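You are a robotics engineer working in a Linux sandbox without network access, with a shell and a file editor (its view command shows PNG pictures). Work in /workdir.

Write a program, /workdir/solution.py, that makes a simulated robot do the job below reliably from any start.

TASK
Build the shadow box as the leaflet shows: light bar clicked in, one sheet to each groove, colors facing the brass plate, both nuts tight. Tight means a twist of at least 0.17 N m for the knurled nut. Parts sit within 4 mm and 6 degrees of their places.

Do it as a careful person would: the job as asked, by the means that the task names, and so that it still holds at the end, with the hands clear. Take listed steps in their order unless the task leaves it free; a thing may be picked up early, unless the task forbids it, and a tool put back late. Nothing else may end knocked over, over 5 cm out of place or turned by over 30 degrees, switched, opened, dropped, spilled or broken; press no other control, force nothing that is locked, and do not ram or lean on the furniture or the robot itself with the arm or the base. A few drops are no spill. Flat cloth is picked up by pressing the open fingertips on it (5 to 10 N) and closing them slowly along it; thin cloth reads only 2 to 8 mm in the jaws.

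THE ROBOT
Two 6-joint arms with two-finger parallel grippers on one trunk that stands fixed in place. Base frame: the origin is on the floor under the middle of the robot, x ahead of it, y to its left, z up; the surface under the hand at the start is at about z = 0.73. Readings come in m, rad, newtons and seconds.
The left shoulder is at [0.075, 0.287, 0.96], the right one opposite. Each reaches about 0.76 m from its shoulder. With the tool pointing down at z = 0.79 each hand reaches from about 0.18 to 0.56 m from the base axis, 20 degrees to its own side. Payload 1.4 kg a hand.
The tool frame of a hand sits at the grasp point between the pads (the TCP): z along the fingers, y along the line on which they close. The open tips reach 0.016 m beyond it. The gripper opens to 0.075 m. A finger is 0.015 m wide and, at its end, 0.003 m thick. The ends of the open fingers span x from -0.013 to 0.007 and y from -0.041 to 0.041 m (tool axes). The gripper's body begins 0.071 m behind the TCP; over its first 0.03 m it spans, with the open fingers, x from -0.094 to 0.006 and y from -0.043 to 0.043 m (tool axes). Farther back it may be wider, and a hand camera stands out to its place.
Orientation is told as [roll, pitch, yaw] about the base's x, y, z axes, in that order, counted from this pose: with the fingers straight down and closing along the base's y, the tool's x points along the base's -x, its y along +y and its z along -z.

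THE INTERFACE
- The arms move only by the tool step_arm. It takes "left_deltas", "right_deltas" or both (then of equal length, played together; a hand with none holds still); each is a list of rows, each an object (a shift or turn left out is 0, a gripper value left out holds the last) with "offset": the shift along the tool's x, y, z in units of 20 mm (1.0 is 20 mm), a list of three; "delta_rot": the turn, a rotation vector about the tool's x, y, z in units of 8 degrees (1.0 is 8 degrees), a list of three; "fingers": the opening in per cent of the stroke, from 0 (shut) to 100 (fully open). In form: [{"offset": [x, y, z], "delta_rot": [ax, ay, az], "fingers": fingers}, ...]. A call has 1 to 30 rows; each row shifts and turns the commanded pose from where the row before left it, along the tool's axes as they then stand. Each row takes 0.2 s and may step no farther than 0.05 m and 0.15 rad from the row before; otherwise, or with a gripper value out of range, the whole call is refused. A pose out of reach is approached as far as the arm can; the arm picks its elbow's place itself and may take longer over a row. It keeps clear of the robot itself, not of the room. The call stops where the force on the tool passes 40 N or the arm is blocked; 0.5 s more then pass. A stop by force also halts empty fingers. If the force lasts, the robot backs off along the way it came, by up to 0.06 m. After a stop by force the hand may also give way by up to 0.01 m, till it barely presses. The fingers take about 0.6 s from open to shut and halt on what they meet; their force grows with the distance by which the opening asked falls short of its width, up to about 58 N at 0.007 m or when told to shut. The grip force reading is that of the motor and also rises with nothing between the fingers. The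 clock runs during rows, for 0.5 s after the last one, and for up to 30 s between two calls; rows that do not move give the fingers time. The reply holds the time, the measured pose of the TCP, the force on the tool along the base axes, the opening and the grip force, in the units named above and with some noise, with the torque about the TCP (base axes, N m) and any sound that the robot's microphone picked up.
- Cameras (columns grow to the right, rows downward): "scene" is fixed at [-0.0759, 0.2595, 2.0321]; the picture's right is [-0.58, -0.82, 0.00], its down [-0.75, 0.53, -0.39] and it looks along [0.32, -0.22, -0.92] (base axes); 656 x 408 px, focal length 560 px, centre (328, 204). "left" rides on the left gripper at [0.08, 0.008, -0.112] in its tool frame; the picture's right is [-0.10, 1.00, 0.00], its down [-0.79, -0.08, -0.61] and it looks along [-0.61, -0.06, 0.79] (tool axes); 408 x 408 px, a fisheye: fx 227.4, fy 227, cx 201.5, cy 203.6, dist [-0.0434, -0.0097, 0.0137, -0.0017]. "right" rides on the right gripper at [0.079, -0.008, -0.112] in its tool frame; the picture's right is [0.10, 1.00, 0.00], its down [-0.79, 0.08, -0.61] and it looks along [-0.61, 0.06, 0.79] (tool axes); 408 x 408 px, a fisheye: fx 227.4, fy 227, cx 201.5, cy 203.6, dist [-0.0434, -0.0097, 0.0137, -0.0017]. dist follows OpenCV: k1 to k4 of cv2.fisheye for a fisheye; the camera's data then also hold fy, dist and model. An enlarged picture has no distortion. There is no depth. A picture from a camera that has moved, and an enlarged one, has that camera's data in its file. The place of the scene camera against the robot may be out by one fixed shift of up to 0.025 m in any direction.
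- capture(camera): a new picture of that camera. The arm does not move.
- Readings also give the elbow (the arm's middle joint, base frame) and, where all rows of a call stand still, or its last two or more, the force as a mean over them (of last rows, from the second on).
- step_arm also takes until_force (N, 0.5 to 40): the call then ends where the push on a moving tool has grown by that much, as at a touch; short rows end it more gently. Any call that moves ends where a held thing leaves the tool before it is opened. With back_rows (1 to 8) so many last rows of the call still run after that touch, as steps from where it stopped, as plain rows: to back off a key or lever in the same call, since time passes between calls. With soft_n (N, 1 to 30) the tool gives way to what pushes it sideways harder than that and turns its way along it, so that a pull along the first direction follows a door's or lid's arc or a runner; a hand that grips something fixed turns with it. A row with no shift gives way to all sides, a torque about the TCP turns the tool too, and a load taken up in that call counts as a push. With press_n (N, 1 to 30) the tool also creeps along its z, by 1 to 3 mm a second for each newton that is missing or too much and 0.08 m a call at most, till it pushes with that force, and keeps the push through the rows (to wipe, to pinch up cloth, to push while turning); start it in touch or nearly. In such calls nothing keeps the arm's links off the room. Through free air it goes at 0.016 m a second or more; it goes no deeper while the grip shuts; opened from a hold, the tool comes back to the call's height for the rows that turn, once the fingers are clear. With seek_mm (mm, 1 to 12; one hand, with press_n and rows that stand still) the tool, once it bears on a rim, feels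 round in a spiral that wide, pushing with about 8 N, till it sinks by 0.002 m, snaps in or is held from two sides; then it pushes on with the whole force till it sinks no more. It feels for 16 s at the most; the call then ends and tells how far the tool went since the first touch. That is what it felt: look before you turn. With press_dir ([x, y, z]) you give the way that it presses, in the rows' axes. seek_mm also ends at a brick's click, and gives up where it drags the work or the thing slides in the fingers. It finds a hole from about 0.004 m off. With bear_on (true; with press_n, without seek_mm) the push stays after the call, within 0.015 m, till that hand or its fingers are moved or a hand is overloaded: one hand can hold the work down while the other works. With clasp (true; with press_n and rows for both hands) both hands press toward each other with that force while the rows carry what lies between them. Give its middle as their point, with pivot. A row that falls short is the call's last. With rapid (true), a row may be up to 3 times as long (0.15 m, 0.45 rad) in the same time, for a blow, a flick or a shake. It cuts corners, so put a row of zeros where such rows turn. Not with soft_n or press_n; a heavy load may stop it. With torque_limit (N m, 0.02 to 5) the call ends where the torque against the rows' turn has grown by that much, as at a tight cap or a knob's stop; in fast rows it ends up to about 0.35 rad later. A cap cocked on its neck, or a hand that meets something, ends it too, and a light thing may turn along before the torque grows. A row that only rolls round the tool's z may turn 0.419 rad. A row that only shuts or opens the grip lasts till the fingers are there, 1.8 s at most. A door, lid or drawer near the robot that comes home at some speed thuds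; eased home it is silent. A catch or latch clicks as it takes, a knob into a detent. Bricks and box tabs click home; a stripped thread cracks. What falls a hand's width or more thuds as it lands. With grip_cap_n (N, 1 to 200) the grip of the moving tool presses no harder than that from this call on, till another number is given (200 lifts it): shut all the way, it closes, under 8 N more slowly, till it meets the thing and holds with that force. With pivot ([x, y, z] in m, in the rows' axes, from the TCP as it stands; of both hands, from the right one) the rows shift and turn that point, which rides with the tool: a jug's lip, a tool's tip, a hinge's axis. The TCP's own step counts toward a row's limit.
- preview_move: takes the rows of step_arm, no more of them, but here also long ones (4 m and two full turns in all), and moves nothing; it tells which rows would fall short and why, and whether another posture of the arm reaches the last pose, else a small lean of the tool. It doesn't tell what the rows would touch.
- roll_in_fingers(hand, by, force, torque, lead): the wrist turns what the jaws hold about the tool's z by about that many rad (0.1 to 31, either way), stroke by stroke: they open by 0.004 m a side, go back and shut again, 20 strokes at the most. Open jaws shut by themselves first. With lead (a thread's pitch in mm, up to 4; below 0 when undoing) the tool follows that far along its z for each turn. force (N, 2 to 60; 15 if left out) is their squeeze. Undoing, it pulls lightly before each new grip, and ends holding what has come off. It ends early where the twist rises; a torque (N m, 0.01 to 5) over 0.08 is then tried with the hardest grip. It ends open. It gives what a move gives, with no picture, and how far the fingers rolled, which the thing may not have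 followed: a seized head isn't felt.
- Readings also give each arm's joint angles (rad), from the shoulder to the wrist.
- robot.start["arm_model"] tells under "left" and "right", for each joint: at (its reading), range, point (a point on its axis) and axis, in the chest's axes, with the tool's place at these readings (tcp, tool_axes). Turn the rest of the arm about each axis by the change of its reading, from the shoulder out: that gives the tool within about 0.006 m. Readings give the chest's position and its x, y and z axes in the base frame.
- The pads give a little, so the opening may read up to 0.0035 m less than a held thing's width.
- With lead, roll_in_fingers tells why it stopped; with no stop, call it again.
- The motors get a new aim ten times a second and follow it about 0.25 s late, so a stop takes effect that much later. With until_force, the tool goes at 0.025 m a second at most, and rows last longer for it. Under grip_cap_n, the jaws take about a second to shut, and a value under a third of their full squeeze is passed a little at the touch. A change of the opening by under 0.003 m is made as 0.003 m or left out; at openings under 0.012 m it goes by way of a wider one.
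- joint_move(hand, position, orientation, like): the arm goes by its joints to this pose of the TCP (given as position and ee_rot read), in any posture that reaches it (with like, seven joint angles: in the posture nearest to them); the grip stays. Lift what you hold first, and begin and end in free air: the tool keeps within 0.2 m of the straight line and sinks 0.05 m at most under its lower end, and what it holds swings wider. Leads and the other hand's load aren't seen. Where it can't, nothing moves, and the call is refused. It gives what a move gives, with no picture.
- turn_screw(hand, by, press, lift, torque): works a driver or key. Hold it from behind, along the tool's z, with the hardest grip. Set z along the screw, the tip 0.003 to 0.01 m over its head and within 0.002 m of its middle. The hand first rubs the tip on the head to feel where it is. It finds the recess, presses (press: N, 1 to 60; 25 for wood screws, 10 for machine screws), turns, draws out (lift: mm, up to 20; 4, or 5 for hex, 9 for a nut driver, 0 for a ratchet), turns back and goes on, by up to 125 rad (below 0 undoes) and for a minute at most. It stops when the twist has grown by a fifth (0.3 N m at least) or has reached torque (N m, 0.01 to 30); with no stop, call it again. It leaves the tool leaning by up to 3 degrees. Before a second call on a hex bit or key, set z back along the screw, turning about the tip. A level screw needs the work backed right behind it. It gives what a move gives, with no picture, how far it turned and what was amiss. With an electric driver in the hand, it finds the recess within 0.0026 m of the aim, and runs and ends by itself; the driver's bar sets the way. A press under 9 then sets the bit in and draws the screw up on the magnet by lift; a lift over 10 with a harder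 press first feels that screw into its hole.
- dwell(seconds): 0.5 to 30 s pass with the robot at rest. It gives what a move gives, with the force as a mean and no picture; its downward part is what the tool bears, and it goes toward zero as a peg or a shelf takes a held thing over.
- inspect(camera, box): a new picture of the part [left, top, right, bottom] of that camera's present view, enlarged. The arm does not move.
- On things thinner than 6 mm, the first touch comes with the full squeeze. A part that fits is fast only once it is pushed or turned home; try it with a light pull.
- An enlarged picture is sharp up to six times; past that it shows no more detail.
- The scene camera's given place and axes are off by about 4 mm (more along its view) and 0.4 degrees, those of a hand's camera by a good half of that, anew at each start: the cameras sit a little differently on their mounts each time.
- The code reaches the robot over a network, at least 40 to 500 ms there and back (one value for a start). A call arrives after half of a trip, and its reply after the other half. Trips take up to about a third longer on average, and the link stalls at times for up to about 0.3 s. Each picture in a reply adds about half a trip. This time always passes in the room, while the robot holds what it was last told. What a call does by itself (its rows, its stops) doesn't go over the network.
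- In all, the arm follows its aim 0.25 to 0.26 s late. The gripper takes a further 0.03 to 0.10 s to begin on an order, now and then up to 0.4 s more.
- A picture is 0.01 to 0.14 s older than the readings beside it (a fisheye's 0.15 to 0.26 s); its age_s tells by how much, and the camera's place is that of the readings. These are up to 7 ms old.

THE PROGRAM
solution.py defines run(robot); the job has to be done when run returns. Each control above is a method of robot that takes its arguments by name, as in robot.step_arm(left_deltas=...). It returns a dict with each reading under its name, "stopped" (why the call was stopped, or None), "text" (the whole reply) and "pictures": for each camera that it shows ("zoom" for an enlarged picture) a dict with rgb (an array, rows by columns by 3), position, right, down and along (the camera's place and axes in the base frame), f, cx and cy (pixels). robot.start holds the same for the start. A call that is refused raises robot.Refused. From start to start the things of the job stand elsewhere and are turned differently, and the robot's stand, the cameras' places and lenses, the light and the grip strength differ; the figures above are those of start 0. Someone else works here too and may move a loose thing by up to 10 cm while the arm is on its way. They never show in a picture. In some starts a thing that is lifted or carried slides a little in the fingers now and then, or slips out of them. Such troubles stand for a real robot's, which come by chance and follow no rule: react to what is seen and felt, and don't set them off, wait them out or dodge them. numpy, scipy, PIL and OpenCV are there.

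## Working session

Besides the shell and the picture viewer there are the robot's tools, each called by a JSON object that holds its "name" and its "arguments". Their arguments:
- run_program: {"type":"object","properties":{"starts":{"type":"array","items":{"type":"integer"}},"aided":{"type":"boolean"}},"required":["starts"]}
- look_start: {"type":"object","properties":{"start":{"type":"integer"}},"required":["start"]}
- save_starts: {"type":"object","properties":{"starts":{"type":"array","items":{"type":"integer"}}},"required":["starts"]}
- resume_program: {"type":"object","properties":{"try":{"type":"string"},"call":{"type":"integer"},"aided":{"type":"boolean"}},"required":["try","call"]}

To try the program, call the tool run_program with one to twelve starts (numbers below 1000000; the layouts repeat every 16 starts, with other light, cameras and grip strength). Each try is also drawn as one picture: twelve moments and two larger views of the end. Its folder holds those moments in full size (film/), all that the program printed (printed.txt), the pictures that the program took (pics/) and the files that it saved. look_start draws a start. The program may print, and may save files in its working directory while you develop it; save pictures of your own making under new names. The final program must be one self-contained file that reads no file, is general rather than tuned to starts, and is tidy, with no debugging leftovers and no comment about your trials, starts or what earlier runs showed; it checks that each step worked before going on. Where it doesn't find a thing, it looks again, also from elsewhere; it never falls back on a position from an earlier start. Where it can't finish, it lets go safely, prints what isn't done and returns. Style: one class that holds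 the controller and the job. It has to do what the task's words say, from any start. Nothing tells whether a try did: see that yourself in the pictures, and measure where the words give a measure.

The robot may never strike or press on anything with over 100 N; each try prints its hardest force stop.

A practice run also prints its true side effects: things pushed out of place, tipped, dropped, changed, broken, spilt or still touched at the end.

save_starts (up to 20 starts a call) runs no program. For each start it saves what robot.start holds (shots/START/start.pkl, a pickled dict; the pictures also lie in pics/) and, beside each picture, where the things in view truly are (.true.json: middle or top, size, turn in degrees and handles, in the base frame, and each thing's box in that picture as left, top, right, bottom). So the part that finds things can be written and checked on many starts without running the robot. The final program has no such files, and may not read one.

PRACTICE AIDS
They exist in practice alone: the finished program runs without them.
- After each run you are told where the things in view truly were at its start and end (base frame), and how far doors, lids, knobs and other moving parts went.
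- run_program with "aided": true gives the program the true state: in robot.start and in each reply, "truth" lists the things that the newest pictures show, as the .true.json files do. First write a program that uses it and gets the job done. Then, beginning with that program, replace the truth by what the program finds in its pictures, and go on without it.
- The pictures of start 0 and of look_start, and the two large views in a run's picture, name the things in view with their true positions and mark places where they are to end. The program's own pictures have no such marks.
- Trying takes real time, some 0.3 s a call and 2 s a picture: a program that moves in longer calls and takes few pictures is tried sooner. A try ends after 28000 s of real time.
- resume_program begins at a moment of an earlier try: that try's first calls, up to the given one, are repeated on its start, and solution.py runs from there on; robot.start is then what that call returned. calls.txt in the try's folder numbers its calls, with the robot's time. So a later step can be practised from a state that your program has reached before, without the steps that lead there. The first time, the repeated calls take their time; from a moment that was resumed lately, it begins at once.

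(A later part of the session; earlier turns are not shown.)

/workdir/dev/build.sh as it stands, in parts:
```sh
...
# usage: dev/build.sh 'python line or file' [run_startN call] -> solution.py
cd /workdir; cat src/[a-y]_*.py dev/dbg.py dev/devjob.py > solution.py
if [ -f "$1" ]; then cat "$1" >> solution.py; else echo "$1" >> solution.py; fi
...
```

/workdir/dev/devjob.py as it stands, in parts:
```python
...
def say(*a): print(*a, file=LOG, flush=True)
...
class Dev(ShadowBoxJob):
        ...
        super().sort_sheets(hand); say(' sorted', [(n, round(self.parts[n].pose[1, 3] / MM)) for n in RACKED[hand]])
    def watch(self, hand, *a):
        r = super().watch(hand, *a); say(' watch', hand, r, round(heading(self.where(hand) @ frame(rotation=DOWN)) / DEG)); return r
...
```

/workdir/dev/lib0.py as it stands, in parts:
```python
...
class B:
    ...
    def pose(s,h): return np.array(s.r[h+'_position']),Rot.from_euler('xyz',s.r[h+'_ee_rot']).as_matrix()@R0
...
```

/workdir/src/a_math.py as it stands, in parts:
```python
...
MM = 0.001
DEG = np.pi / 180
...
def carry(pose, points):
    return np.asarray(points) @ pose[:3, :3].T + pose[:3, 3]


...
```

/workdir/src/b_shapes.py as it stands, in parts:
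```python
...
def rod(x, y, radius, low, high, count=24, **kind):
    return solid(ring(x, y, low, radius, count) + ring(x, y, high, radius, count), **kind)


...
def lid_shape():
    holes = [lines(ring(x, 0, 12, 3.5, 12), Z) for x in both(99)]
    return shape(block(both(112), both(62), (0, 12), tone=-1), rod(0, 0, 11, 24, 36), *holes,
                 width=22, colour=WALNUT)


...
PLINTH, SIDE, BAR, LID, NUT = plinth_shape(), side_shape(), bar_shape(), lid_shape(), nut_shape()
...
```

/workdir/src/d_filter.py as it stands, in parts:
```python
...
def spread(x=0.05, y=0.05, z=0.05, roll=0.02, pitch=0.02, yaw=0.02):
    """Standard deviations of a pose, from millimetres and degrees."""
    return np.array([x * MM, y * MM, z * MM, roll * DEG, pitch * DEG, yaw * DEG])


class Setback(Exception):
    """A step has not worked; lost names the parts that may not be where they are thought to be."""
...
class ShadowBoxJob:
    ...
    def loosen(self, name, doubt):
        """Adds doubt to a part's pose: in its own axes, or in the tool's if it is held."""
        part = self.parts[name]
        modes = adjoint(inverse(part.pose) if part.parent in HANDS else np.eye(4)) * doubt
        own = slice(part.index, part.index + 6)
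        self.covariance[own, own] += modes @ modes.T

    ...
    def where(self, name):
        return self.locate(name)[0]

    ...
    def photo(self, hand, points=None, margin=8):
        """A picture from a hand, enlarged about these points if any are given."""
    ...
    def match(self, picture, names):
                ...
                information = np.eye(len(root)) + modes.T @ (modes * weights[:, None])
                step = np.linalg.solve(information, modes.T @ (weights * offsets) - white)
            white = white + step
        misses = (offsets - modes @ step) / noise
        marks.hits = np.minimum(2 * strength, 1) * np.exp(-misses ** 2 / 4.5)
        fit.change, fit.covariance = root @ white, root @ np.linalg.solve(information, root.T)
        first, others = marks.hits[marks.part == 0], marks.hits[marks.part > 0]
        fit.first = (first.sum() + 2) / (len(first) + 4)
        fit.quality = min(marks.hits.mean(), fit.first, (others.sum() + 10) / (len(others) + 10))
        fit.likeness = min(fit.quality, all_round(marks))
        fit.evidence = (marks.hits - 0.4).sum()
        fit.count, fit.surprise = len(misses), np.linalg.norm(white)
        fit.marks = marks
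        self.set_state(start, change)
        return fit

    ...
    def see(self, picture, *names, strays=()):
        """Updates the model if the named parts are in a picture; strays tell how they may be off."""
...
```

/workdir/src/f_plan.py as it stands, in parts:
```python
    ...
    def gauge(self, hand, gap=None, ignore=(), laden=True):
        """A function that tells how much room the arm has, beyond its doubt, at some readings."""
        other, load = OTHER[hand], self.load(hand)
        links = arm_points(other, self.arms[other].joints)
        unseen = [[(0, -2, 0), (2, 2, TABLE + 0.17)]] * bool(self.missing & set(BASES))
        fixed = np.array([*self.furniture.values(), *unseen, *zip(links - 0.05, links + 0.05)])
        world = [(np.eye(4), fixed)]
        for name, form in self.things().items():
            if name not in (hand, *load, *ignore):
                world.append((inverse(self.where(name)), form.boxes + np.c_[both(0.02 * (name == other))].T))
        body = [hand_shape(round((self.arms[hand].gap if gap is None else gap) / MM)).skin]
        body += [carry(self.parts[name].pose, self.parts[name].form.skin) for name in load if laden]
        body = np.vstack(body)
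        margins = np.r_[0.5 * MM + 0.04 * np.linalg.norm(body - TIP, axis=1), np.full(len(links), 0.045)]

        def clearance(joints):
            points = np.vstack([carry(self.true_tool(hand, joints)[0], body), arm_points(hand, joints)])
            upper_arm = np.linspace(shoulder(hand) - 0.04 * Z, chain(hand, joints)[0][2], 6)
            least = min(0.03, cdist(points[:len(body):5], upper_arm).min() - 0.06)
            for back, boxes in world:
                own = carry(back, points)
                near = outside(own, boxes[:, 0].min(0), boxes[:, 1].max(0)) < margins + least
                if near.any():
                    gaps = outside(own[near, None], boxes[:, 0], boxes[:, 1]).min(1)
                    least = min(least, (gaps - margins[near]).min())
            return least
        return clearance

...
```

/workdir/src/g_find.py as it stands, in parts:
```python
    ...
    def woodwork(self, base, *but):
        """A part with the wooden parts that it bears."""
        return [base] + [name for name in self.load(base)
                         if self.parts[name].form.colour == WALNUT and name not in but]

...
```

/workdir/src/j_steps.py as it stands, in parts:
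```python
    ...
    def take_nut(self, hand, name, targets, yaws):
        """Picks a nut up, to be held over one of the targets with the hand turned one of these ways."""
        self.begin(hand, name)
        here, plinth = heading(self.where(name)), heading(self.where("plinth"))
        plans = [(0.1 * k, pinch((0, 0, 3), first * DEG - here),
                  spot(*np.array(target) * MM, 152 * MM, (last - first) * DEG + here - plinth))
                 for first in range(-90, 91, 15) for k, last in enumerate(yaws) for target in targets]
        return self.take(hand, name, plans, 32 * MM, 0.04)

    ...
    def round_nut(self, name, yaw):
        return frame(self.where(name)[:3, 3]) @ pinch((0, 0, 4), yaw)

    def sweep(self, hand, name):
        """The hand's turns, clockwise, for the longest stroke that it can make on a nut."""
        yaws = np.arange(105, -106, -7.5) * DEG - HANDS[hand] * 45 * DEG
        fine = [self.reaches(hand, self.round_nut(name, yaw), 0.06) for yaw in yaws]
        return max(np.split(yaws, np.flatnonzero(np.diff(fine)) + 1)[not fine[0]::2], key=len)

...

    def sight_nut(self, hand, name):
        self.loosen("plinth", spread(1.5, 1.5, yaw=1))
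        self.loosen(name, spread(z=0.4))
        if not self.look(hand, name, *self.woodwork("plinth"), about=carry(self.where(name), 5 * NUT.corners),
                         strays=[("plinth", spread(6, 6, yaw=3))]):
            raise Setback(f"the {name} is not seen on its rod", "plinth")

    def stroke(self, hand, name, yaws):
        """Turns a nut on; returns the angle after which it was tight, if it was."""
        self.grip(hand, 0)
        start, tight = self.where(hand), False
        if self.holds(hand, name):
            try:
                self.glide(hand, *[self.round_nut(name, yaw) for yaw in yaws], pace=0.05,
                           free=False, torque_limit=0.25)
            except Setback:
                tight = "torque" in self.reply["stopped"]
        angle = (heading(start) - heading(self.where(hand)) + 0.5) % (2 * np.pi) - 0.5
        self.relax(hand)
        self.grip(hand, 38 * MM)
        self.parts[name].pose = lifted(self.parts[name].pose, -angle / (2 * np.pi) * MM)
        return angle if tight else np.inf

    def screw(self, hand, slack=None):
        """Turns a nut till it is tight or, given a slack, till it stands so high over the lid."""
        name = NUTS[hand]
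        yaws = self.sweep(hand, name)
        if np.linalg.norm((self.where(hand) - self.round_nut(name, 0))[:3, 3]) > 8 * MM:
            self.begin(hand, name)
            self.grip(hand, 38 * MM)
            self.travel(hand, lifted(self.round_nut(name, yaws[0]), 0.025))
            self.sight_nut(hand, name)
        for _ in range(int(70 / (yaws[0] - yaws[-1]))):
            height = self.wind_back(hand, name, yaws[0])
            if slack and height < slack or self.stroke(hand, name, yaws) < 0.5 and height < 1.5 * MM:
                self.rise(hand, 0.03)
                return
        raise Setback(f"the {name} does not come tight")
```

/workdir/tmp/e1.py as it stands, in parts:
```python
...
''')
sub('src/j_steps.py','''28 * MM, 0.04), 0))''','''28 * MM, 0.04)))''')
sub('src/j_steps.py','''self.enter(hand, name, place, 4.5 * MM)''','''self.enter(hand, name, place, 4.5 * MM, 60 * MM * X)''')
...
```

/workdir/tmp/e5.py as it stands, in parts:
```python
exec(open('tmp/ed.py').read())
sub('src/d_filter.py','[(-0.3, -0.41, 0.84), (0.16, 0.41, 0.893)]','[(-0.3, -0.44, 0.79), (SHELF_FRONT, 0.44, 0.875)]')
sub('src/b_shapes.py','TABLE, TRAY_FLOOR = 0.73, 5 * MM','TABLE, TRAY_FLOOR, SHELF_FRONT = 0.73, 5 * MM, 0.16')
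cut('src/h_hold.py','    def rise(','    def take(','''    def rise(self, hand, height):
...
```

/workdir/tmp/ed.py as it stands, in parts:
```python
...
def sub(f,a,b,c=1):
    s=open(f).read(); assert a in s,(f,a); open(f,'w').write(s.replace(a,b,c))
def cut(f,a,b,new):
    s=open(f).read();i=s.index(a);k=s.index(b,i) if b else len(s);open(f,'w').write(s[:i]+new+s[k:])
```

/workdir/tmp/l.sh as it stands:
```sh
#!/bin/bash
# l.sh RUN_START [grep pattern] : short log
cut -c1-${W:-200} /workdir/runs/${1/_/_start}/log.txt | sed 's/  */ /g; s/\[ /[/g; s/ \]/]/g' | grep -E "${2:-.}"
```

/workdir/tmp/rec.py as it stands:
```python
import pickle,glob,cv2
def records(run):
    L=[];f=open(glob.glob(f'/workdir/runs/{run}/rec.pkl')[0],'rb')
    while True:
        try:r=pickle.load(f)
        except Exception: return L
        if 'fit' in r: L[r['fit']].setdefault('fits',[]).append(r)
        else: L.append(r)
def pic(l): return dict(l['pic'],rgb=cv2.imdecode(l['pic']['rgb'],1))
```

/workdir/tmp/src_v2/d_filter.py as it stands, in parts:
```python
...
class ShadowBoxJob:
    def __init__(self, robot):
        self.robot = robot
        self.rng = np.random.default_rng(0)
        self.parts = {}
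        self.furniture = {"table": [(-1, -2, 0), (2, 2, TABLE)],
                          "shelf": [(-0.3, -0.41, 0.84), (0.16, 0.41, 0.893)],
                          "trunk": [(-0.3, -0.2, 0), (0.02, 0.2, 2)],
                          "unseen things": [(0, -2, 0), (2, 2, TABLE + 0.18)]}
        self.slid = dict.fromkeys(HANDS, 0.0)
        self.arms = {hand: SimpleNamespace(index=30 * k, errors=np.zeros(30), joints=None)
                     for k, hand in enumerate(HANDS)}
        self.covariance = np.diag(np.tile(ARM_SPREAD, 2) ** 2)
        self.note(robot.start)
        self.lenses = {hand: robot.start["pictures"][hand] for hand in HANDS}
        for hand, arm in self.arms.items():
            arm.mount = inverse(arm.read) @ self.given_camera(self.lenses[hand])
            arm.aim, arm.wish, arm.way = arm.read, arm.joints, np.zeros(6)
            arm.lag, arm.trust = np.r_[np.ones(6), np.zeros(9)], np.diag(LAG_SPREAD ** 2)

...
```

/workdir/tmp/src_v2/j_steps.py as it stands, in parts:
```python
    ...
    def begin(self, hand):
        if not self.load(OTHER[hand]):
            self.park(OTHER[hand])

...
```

```bash
cd /workdir; W=200 tmp/l.sh 034_16 '.' | awk '/move#56[3-9]/{f=1} f' | sed 's/\] \[[-0-9. ]*\]/]/g'| cut -c1-170 | tail -62; python3 tmp/w.py 4 0.9 034_16=-8:-1
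```

```text
 truth#571 shadow box lid [292 -28 890 -89 1]
 move#571 right rows 3 at [286 -32 908] lag [-0.6 0.1 1. 0.1 -0. -0.1] F [0.7 0.4 -0.8] Tz -0.03 gap 22.7
 off lid [-0.1 -0.6 1.]
 move#572 right rows 3 at [286 -31 906] lag [-1.5 0.6 -0.8 0.2 0. -0.] F [-0.5 0. 2.3] Tz -0.01 gap 22.7
 off lid [-0.7 -1.5 -0.8]
 see[6] left q0.73/0.73/0.74/0.73 n654 s1.0 lid [0.2 1.1 1.4]; plinth [-0.8 -0. 0.2] 0.75/258 0.73/252 0.64/80 0.85/64
 rel [0.5 -0.3 0.4]
 see[7] right q0.54/0.62/0.61/0.60/0.61/0.62/0.63/0.62/0.14/0.30/0.12/0.29 n259 s3.6 lid [-0. -0.2 -0.4]; plinth [-0.3 0.4 -0.3] 0.70/230 0.51/29 0.00/0 0.00/0
 rel [0.7 -0.8 0.4]
 off lid [0.7 -0.8 0.4]
 move#575 right rows 1 at [286 -31 908] lag [0.3 0.2 1.3 -0. -0.2 0.] F [-0.1 -1.4 -1.4] Tz 0.01 gap 22.7
 grip right 34.0 -> 33.8 (0 N)
 move#577 right rows 8 at [287 -32 950] lag [0.7 -0.8 1.6 0. 0.1 -0.1] F [0.9 0.6 -0.5] Tz 0.00 gap 33.8
 see[8] left q0.70/0.70/0.70/0.70 n698 s1.3 lid [0.4 0. 0.2]; plinth [-0. 0.1 0.] 0.71/310 0.73/245 0.68/79 0.86/64
 rel [0.4 -0.1 0.2]
 see[9] right q0.47/0.52/0.65/0.53 n260 s0.5 lid [0.6 0.3 1.]; plinth [0. 0.9 0.4] 0.82/239 0.48/21 0.00/0 0.00/0
 rel [0.9 -0.4 0.8]
 off lid [0.9 -0.4 0.8]
 move#580 left rows 20 at [208 439 1021] lag [-1.7 -1.1 1.7 -0. -0.2 0.2] F [-1.3 -1. -0.9] Tz -0.04 gap 74.9
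== put on the lid: checkpoint 581 t=937 cpu=8
 grip right 32.0 -> 33.8 (0 N)
 move#583 right rows 21 at [324 -232 789] lag [0.6 0.6 0.4 -0.3 -0.5 0.1] F [0.3 -0.4 0.8] Tz -0.01 gap 33.8
 see[10] right q0.68/0.68 n159 s0.3 right nut [-0.2 0.5 0.4] 
 move#585 right rows 6 at [323 -233 776] lag [-0.6 -1. 0.2 -0.1 0.1 -0.1] F [0.1 1.7 -0.5] Tz -0.01 gap 33.8
 see[11] right q0.74/0.74 n158 s0.2 right nut [-0.1 -0. -0.1] 
 move#587 right rows 7 at [323 -231 754] lag [-0.4 0.8 -0.4 -0.1 0.1 0.1] F [0.1 -0.6 1.5] Tz 0.02 gap 33.8
 grip right 0.0 -> 21.6 (58 N)
 move#589 right rows 1 at [323 -231 753] lag [0.4 -0.1 0.4 -0. -0.1 0.] F [-1.1 -0.7 0.] Tz -0.03 gap 21.6
 truth#590 knurled nut [332 -228 778 88 0]
 move#590 right rows 8 at [323 -233 791] lag [-0.8 -1.9 -2.4 0. 0. -0.] F [0.1 0.9 -0.8] Tz -0.02 gap 21.6
 truth#591 knurled nut [295 -126 940 133 1]
 move#591 right rows 16 at [286 -129 951] lag [0.1 0.5 1.2 0.5 -0.2 -0.2] F [0.6 -1.2 -1.6] Tz -0.01 gap 21.6
 see[12] right q0.65/0.66/0.66/0.66/0.64/0.67/0.50/0.31/0.44/0.29/0.51/0.32 n428 s1.7 right nut [-0.2 0.3 -0.3]; plinth [-1.4 -0.5 -0.7] 0.67/87 0.62/124 0.00/
 rel [-0.6 0.1 51.7]
 truth#593 knurled nut [295 -125 913 133 1]
 move#593 right rows 7 at [286 -128 924] lag [-0. 0.7 0.6 -0.1 0.1 -0.] F [-0.5 0.2 0.7] Tz 0.01 gap 21.6
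 see[13] right q0.60/0.60/0.60/0.60/0.57/0.31/0.44/0.35/0.38/0.29/0.40/0.25 n460 s0.6 right nut [0. -0.1 -0.]; plinth [0.1 -0.1 -0.6] 0.61/90 0.63/148 0.00/0 0
 rel [0.6 0.3 24.]
 truth#595 knurled nut [295 -126 907 133 1]
 move#595 right rows 5 at [286 -130 919] lag [0.1 -0.6 0.8 0.1 0.1 -0.1] F [0.8 1. 0.3] Tz -0.04 gap 21.6
 off right nut [-0.5 -0.2 0.7]
 truth#596 knurled nut [295 -126 897 133 1]
 move#596 right rows 7 at [286 -130 908] lag [0.1 -0.5 -0.1 0.1 -0.1 0.] F [-0.4 0.4 0.1] Tz 0.00 gap 21.6
 off right nut [-0.4 -0.2 7.9]
 move#597 right rows 2 at [286 -129 907] lag [0.3 -0.2 7. 0.1 -0.3 -0.] F [1.4 1.3 8.1] Tz -0.01 gap 21.6
 off right nut [-0.1 -0.4 7.]
 move#598 right rows 3 at [286 -129 907] lag [0.3 -0.3 7. 0.1 -0.3 -0.] F [1.9 2.6 8.3] Tz -0.01 gap 21.6
 off right nut [-0.2 -0.4 7.]
 move#599 right rows 1 at [286 -130 908] lag [-0.2 -0.2 0.7 -0. -0.1 0.1] F [-0.4 -0.5 0.3] Tz 0.02 gap 21.6
 grip right 38.0 -> 37.8 (0 N)
== start the right nut: checkpoint 601 t=973 cpu=13
 move#602 right rows 18 at [287 -128 907] lag [1.3 1.1 -0.2 0.2 -0.4 -0.2] F [1.1 1.6 -0.1] Tz -0.05 gap 37.8
 see[14] right q0.39/0.47/0.47 n365 s2.6 FAIL right nut [0. 0. 0.]; plinth [0. 0. 0.] 0.63/51 0.56/142 0.00/0 0.00/0 0.36/172
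!! right nut: the right nut is not seen on its rod @screw>wind_back>sight_nut
 ?? model off: left nut [-14. 310. 154.]
== before recovery ('plinth',): checkpoint 604 t=977 cpu=14
 move#605 left rows 1 at [208 441 1022] lag [-0.3 0.2 0.1 -0. -0.1 -0.] F [-0.4 -1.1 -0.2] Tz 0.01 gap 74.9
 move#606 right rows 1 at [287 -128 907] lag [-0.3 -0.1 -0. -0.2 0.1 0.1] F [-0.2 -1. 0.2] Tz 0.00 gap 37.8
 move#607 right rows 3 at [287 -129 909] lag [0.6 -0.2 0.7 0. -0.3 0.1] F [-0.1 1.1 -0.5] Tz -0.03 gap 37.8
!! ERROR run body run attempt f screw wind_back sight_nut look see see match match marks_on KeyError: 'right nut' 
== fail: checkpoint 608 t=982 cpu=14
end t=982
```

View /workdir/tmp/m.png

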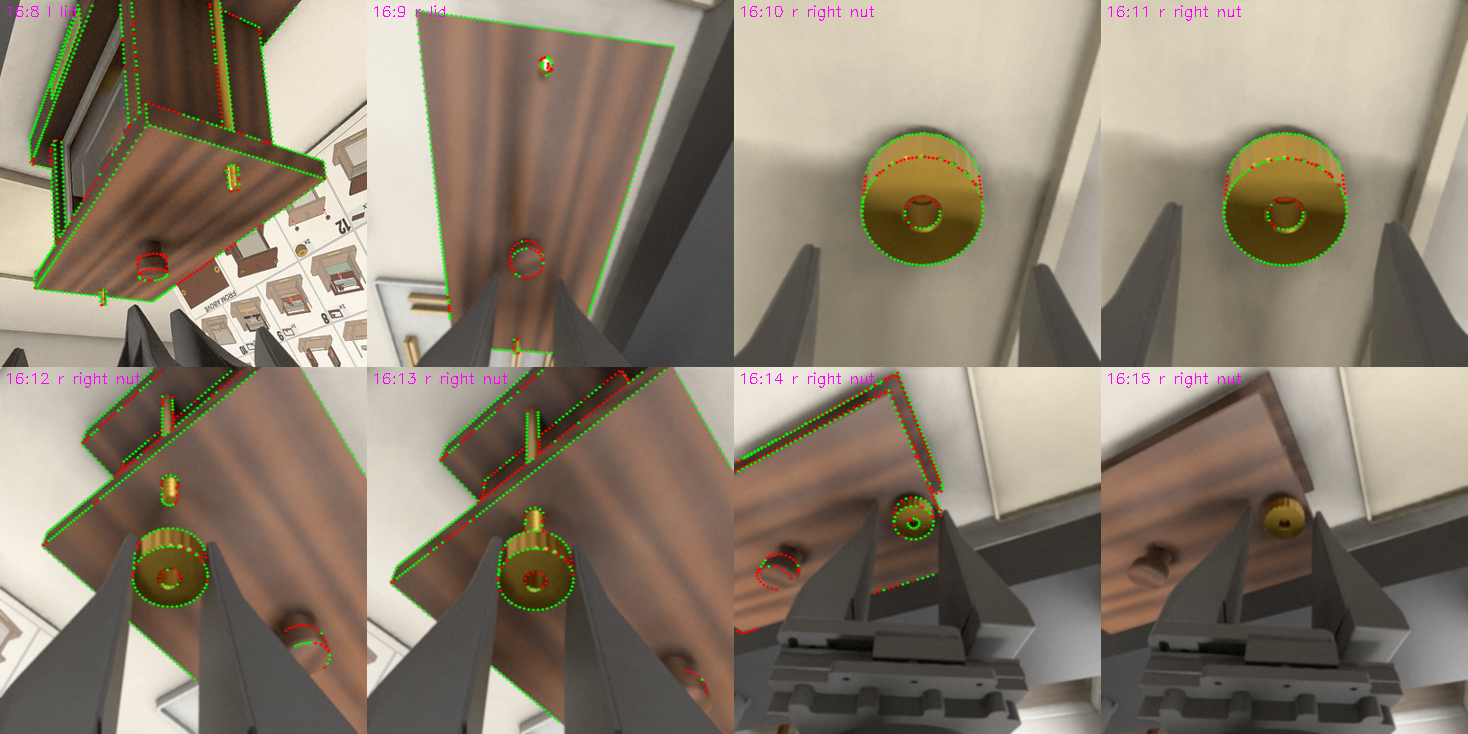

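```bash
cd /workdir; cat > tmp/e6.py <<'EOF'
exec(open('tmp/ed.py').read())
sub('src/b_shapes.py','rod(0, 0, 11, 24, 36), *holes,\n                 width=22','rod(0, 0, 11, 24, 36, edges=False),\n                 *holes, width=22')
sub('src/d_filter.py','(others.sum() + 10) / (len(others) + 10))','(others.sum() + 10) / (len(others) + 10) + 0.1)')
sub('src/f_plan.py','TABLE + 0.17','TABLE + 0.18')
cut('src/j_steps.py','    def sight_nut(','    def stroke(','''    def sight_nut(self, hand, name):
        """Measures a nut on its rod, if it can be against the box."""
        self.loosen("plinth", spread(1.5, 1.5, yaw=1))
        self.loosen(name, spread(z=0.4))
        picture = self.photo(hand, carry(self.where(name), 5 * NUT.corners))
        if not any(self.see(picture, name, *others, strays=[("plinth", spread(6, 6, yaw=3))])
                   for others in (self.woodwork("plinth"), [])):
            raise Setback(f"the {name} is not seen on its rod", "plinth")

''')
sub('src/j_steps.py','''        yaws = self.sweep(hand, name)
        if np.linalg.norm((self.where(hand) - self.round_nut(name, 0))[:3, 3]) > 8 * MM:
            self.begin(hand, name)
''','''        self.begin(hand, name)
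        yaws = self.sweep(hand, name)
        if np.linalg.norm((self.where(hand) - self.round_nut(name, 0))[:3, 3]) > 8 * MM:
''')
sub('dev/devjob.py',"    def watch(self, hand, *a):","""    def stroke(self, hand, name, yaws):
        r = super().stroke(hand, name, yaws); say(' stroke', name, round((yaws[0] - yaws[-1]) / DEG), 'tight at %.2f' % r, 'h %.1f' % (self.parts[name].pose[2, 3] / MM - 152), [t['centre'][2] for t in self.robot.truth if 'nut' in t['name']]); return r
    def watch(self, hand, *a):""")
EOF
python3 tmp/e6.py; dev/build.sh '' 034_start16 601
```

```text
built
```

{"name": "resume_program", "arguments": {"try": "034_start16", "call": 601, "aided": true}}

```text
start 16: the program ran to its end; ended at 1592 s after 275 calls; force stops 0; side effects: none; picture: runs/035_start16/film.png
truly, at the start (base frame, m): shadow box plinth middle [0.324, -0.066, 0.813], turned -170.0 degrees; grooved side middle [0.235, 0.145, 0.801], turned -90.0 degrees; grooved side middle [0.385, 0.145, 0.801], turned -90.0 degrees; rabbit paper-cut middle [0.312, 0.278, 0.791], turned -90.0 degrees; cat paper-cut middle [0.436, 0.278, 0.791], turned -90.0 degrees; squirrel paper-cut middle [0.188, 0.278, 0.791], turned -90.0 degrees; fir paper-cut middle [0.374, 0.278, 0.791], turned -90.0 degrees; moon paper-cut middle [0.249, 0.278, 0.791], turned -90.0 degrees; front pane middle [0.385, -0.33, 0.791], turned -92.0 degrees; back board middle [0.433, -0.332, 0.791], turned -92.0 degrees; shadow box lid middle [0.222, -0.324, 0.753], turned -92.0 degrees; light bar middle [0.329, -0.328, 0.744], turned -92.0 degrees; knurled nut middle [0.333, -0.227, 0.742], turned 88.0 degrees; knurled nut middle [0.326, -0.429, 0.742], turned 88.0 degrees; woodwork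 tray middle [0.305, -0.327, 0.742], turned -92.0 degrees; paper-cut tray middle [0.31, 0.24, 0.742], turned -90.0 degrees
truly, at the end (base frame, m): shadow box plinth middle [0.246, -0.017, 0.813], turned -119.0 degrees; grooved side middle [0.284, 0.051, 0.805], turned -119.0 degrees; grooved side middle [0.208, -0.085, 0.805], turned 61.0 degrees; front pane middle [0.21, 0.005, 0.813], turned -119.0 degrees; back board middle [0.284, -0.036, 0.813], turned -119.0 degrees; shadow box lid middle [0.246, -0.018, 0.889], turned -119.0 degrees; knurled nut middle [0.198, -0.103, 0.89], turned 61.0 degrees; knurled nut middle [0.295, 0.069, 0.89], turned 36.0 degrees; woodwork tray middle [0.305, -0.327, 0.742], turned -92.0 degrees; paper-cut tray middle [0.337, 0.242, 0.742], turned -89.0 degrees
The shadow box is built.
```

```bash
cd /workdir; W=120 tmp/l.sh 035_16 'stroke|^==|^!!|truth.*plinth|step_arm|FAIL' | cut -c1-110; cat runs/035_start16/printed.txt | tail -3; ls runs/035_start16
```

```text
 #606 step_arm: stopped in row 11 (right hand): the torque grew by the amount asked; the commanded pose is now
 stroke right nut 210 tight at 1.06 h 7.0 [0.896]
 see[1] right q0.47/0.48/0.49 n337 s1.2 FAIL right nut [0. 0. 0.] [-0. 0. -0.]; plinth [-0. 0. 0.] [-0. 0. 0.]
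 stroke right nut 210 tight at inf h 6.4 [0.895]
 stroke right nut 210 tight at inf h 6.1 [0.894]
 see[3] right q0.48/0.48/0.48 n332 s0.9 FAIL right nut [-0. -0. 0.] [0. -0. 0.]; plinth [-0. -0. -0.] [0. -0. 
 stroke right nut 210 tight at inf h 5.4 [0.894]
 see[4] right q0.47/0.48/0.47 n338 s0.9 FAIL right nut [0. -0. 0.] [-0. -0. 0.]; plinth [-0. -0. 0.] [0. -0. -
 stroke right nut 210 tight at inf h 4.7 [0.893]
 stroke right nut 210 tight at inf h 4.4 [0.893]
 see[6] right q0.47/0.48/0.48 n337 s0.7 FAIL right nut [-0. 0. -0.] [0. -0. 0.]; plinth [-0. -0. 0.] [0. -0. -
 stroke right nut 210 tight at inf h 3.8 [0.892]
 stroke right nut 210 tight at inf h 3.2 [0.892]
 stroke right nut 210 tight at inf h 2.6 [0.891]
== run down the right nut: checkpoint 677 t=1157 cpu=4
== start the left nut: checkpoint 716 t=1235 cpu=11
 #721 step_arm: stopped in row 21 (left hand): the torque grew by the amount asked; the commanded pose is now 
 stroke left nut 210 tight at 2.44 h 6.0 [0.891, 0.896]
 stroke left nut 210 tight at inf h 5.5 [0.891, 0.895]
 stroke left nut 210 tight at inf h 5.0 [0.891, 0.894]
 stroke left nut 210 tight at inf h 4.4 [0.891, 0.894]
 stroke left nut 210 tight at inf h 3.9 [0.891, 0.893]
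 stroke left nut 210 tight at inf h 3.3 [0.891, 0.893]
 stroke left nut 210 tight at inf h 2.7 [0.891, 0.892]
 stroke left nut 210 tight at inf h 2.2 [0.891, 0.891]
 stroke left nut 210 tight at inf h 1.6 [0.891, 0.891]
 stroke left nut 210 tight at inf h 1.1 [0.891, 0.89]
 #800 step_arm: stopped in row 27 (left hand): the torque grew by the amount asked; the commanded pose is now 
 stroke left nut 210 tight at 3.28 h 0.6 [0.891, 0.89]
 #807 step_arm: stopped in row 3 (left hand): the torque grew by the amount asked; the commanded pose is now t
 stroke left nut 210 tight at 0.12 h 0.5 [0.891, 0.89]
== tighten the left nut: checkpoint 811 t=1462 cpu=14
 see[30] right q0.47/0.46/0.46 n336 s0.7 FAIL right nut [-0. 0. -0.] [-0. -0. 0.]; plinth [0. -0. 0.] [0. -0. 
 stroke right nut 210 tight at inf h 1.6 [0.89, 0.89]
 stroke right nut 210 tight at inf h 0.9 [0.89, 0.89]
 #836 step_arm: stopped in row 6 (right hand): the torque grew by the amount asked; the commanded pose is now 
 stroke right nut 210 tight at 0.56 h 1.0 [0.89, 0.89]
 see[33] right q0.46/0.47/0.47 n341 s0.5 FAIL right nut [0. -0. 0.] [0. -0. 0.]; plinth [0. -0. 0.] [-0. 0. 0.
 #843 step_arm: stopped in row 4 (right hand): the torque grew by the amount asked; the commanded pose is now 
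 stroke right nut 210 tight at 0.28 h 0.9 [0.89, 0.89]
== tighten the right nut: checkpoint 847 t=1537 cpu=16
 #856 step_arm: stopped in row 8 (left hand): the torque grew by the amount asked; the commanded pose is now t
 truth#856 shadow box plinth [252 -20 813 -116 0]
 stroke left nut 210 tight at 0.68 h 0.7 [0.89, 0.89]
 see[36] left q0.19/0.33/0.12 n163 s4.2 FAIL left nut [0. 0. -0.] [0. 0. -0.]; plinth [0. 0. 0.] [-0. 0. -0.] 
 #863 step_arm: stopped in row 14 (left hand): the held thing left the tool; the commanded pose is now the mea
 truth#863 shadow box plinth [246 -17 813 -119 0]
 stroke left nut 210 tight at inf h 0.5 [0.89, 0.89]
 see[37] left q0.21/0.20/0.17 n169 s0.1 FAIL left nut [0. -0. 0.] [0. -0. 0.]; plinth [-0. -0. 0.] [0. 0. -0.]
 #870 step_arm: stopped in row 4 (left hand): the torque grew by the amount asked; the commanded pose is now t
 stroke left nut 210 tight at 0.16 h 0.5 [0.89, 0.89]
== check the left nut: checkpoint 874 t=1585 cpu=17
== put the trays back: checkpoint 876 t=1591 cpu=18
The shadow box is built.
calls.txt
ck_677.pkl
ck_716.pkl
ck_811.pkl
ck_847.pkl
ck_874.pkl
ck_876.pkl
film
film.png
log.txt
pics
printed.txt
rec.pkl
solution.py
```

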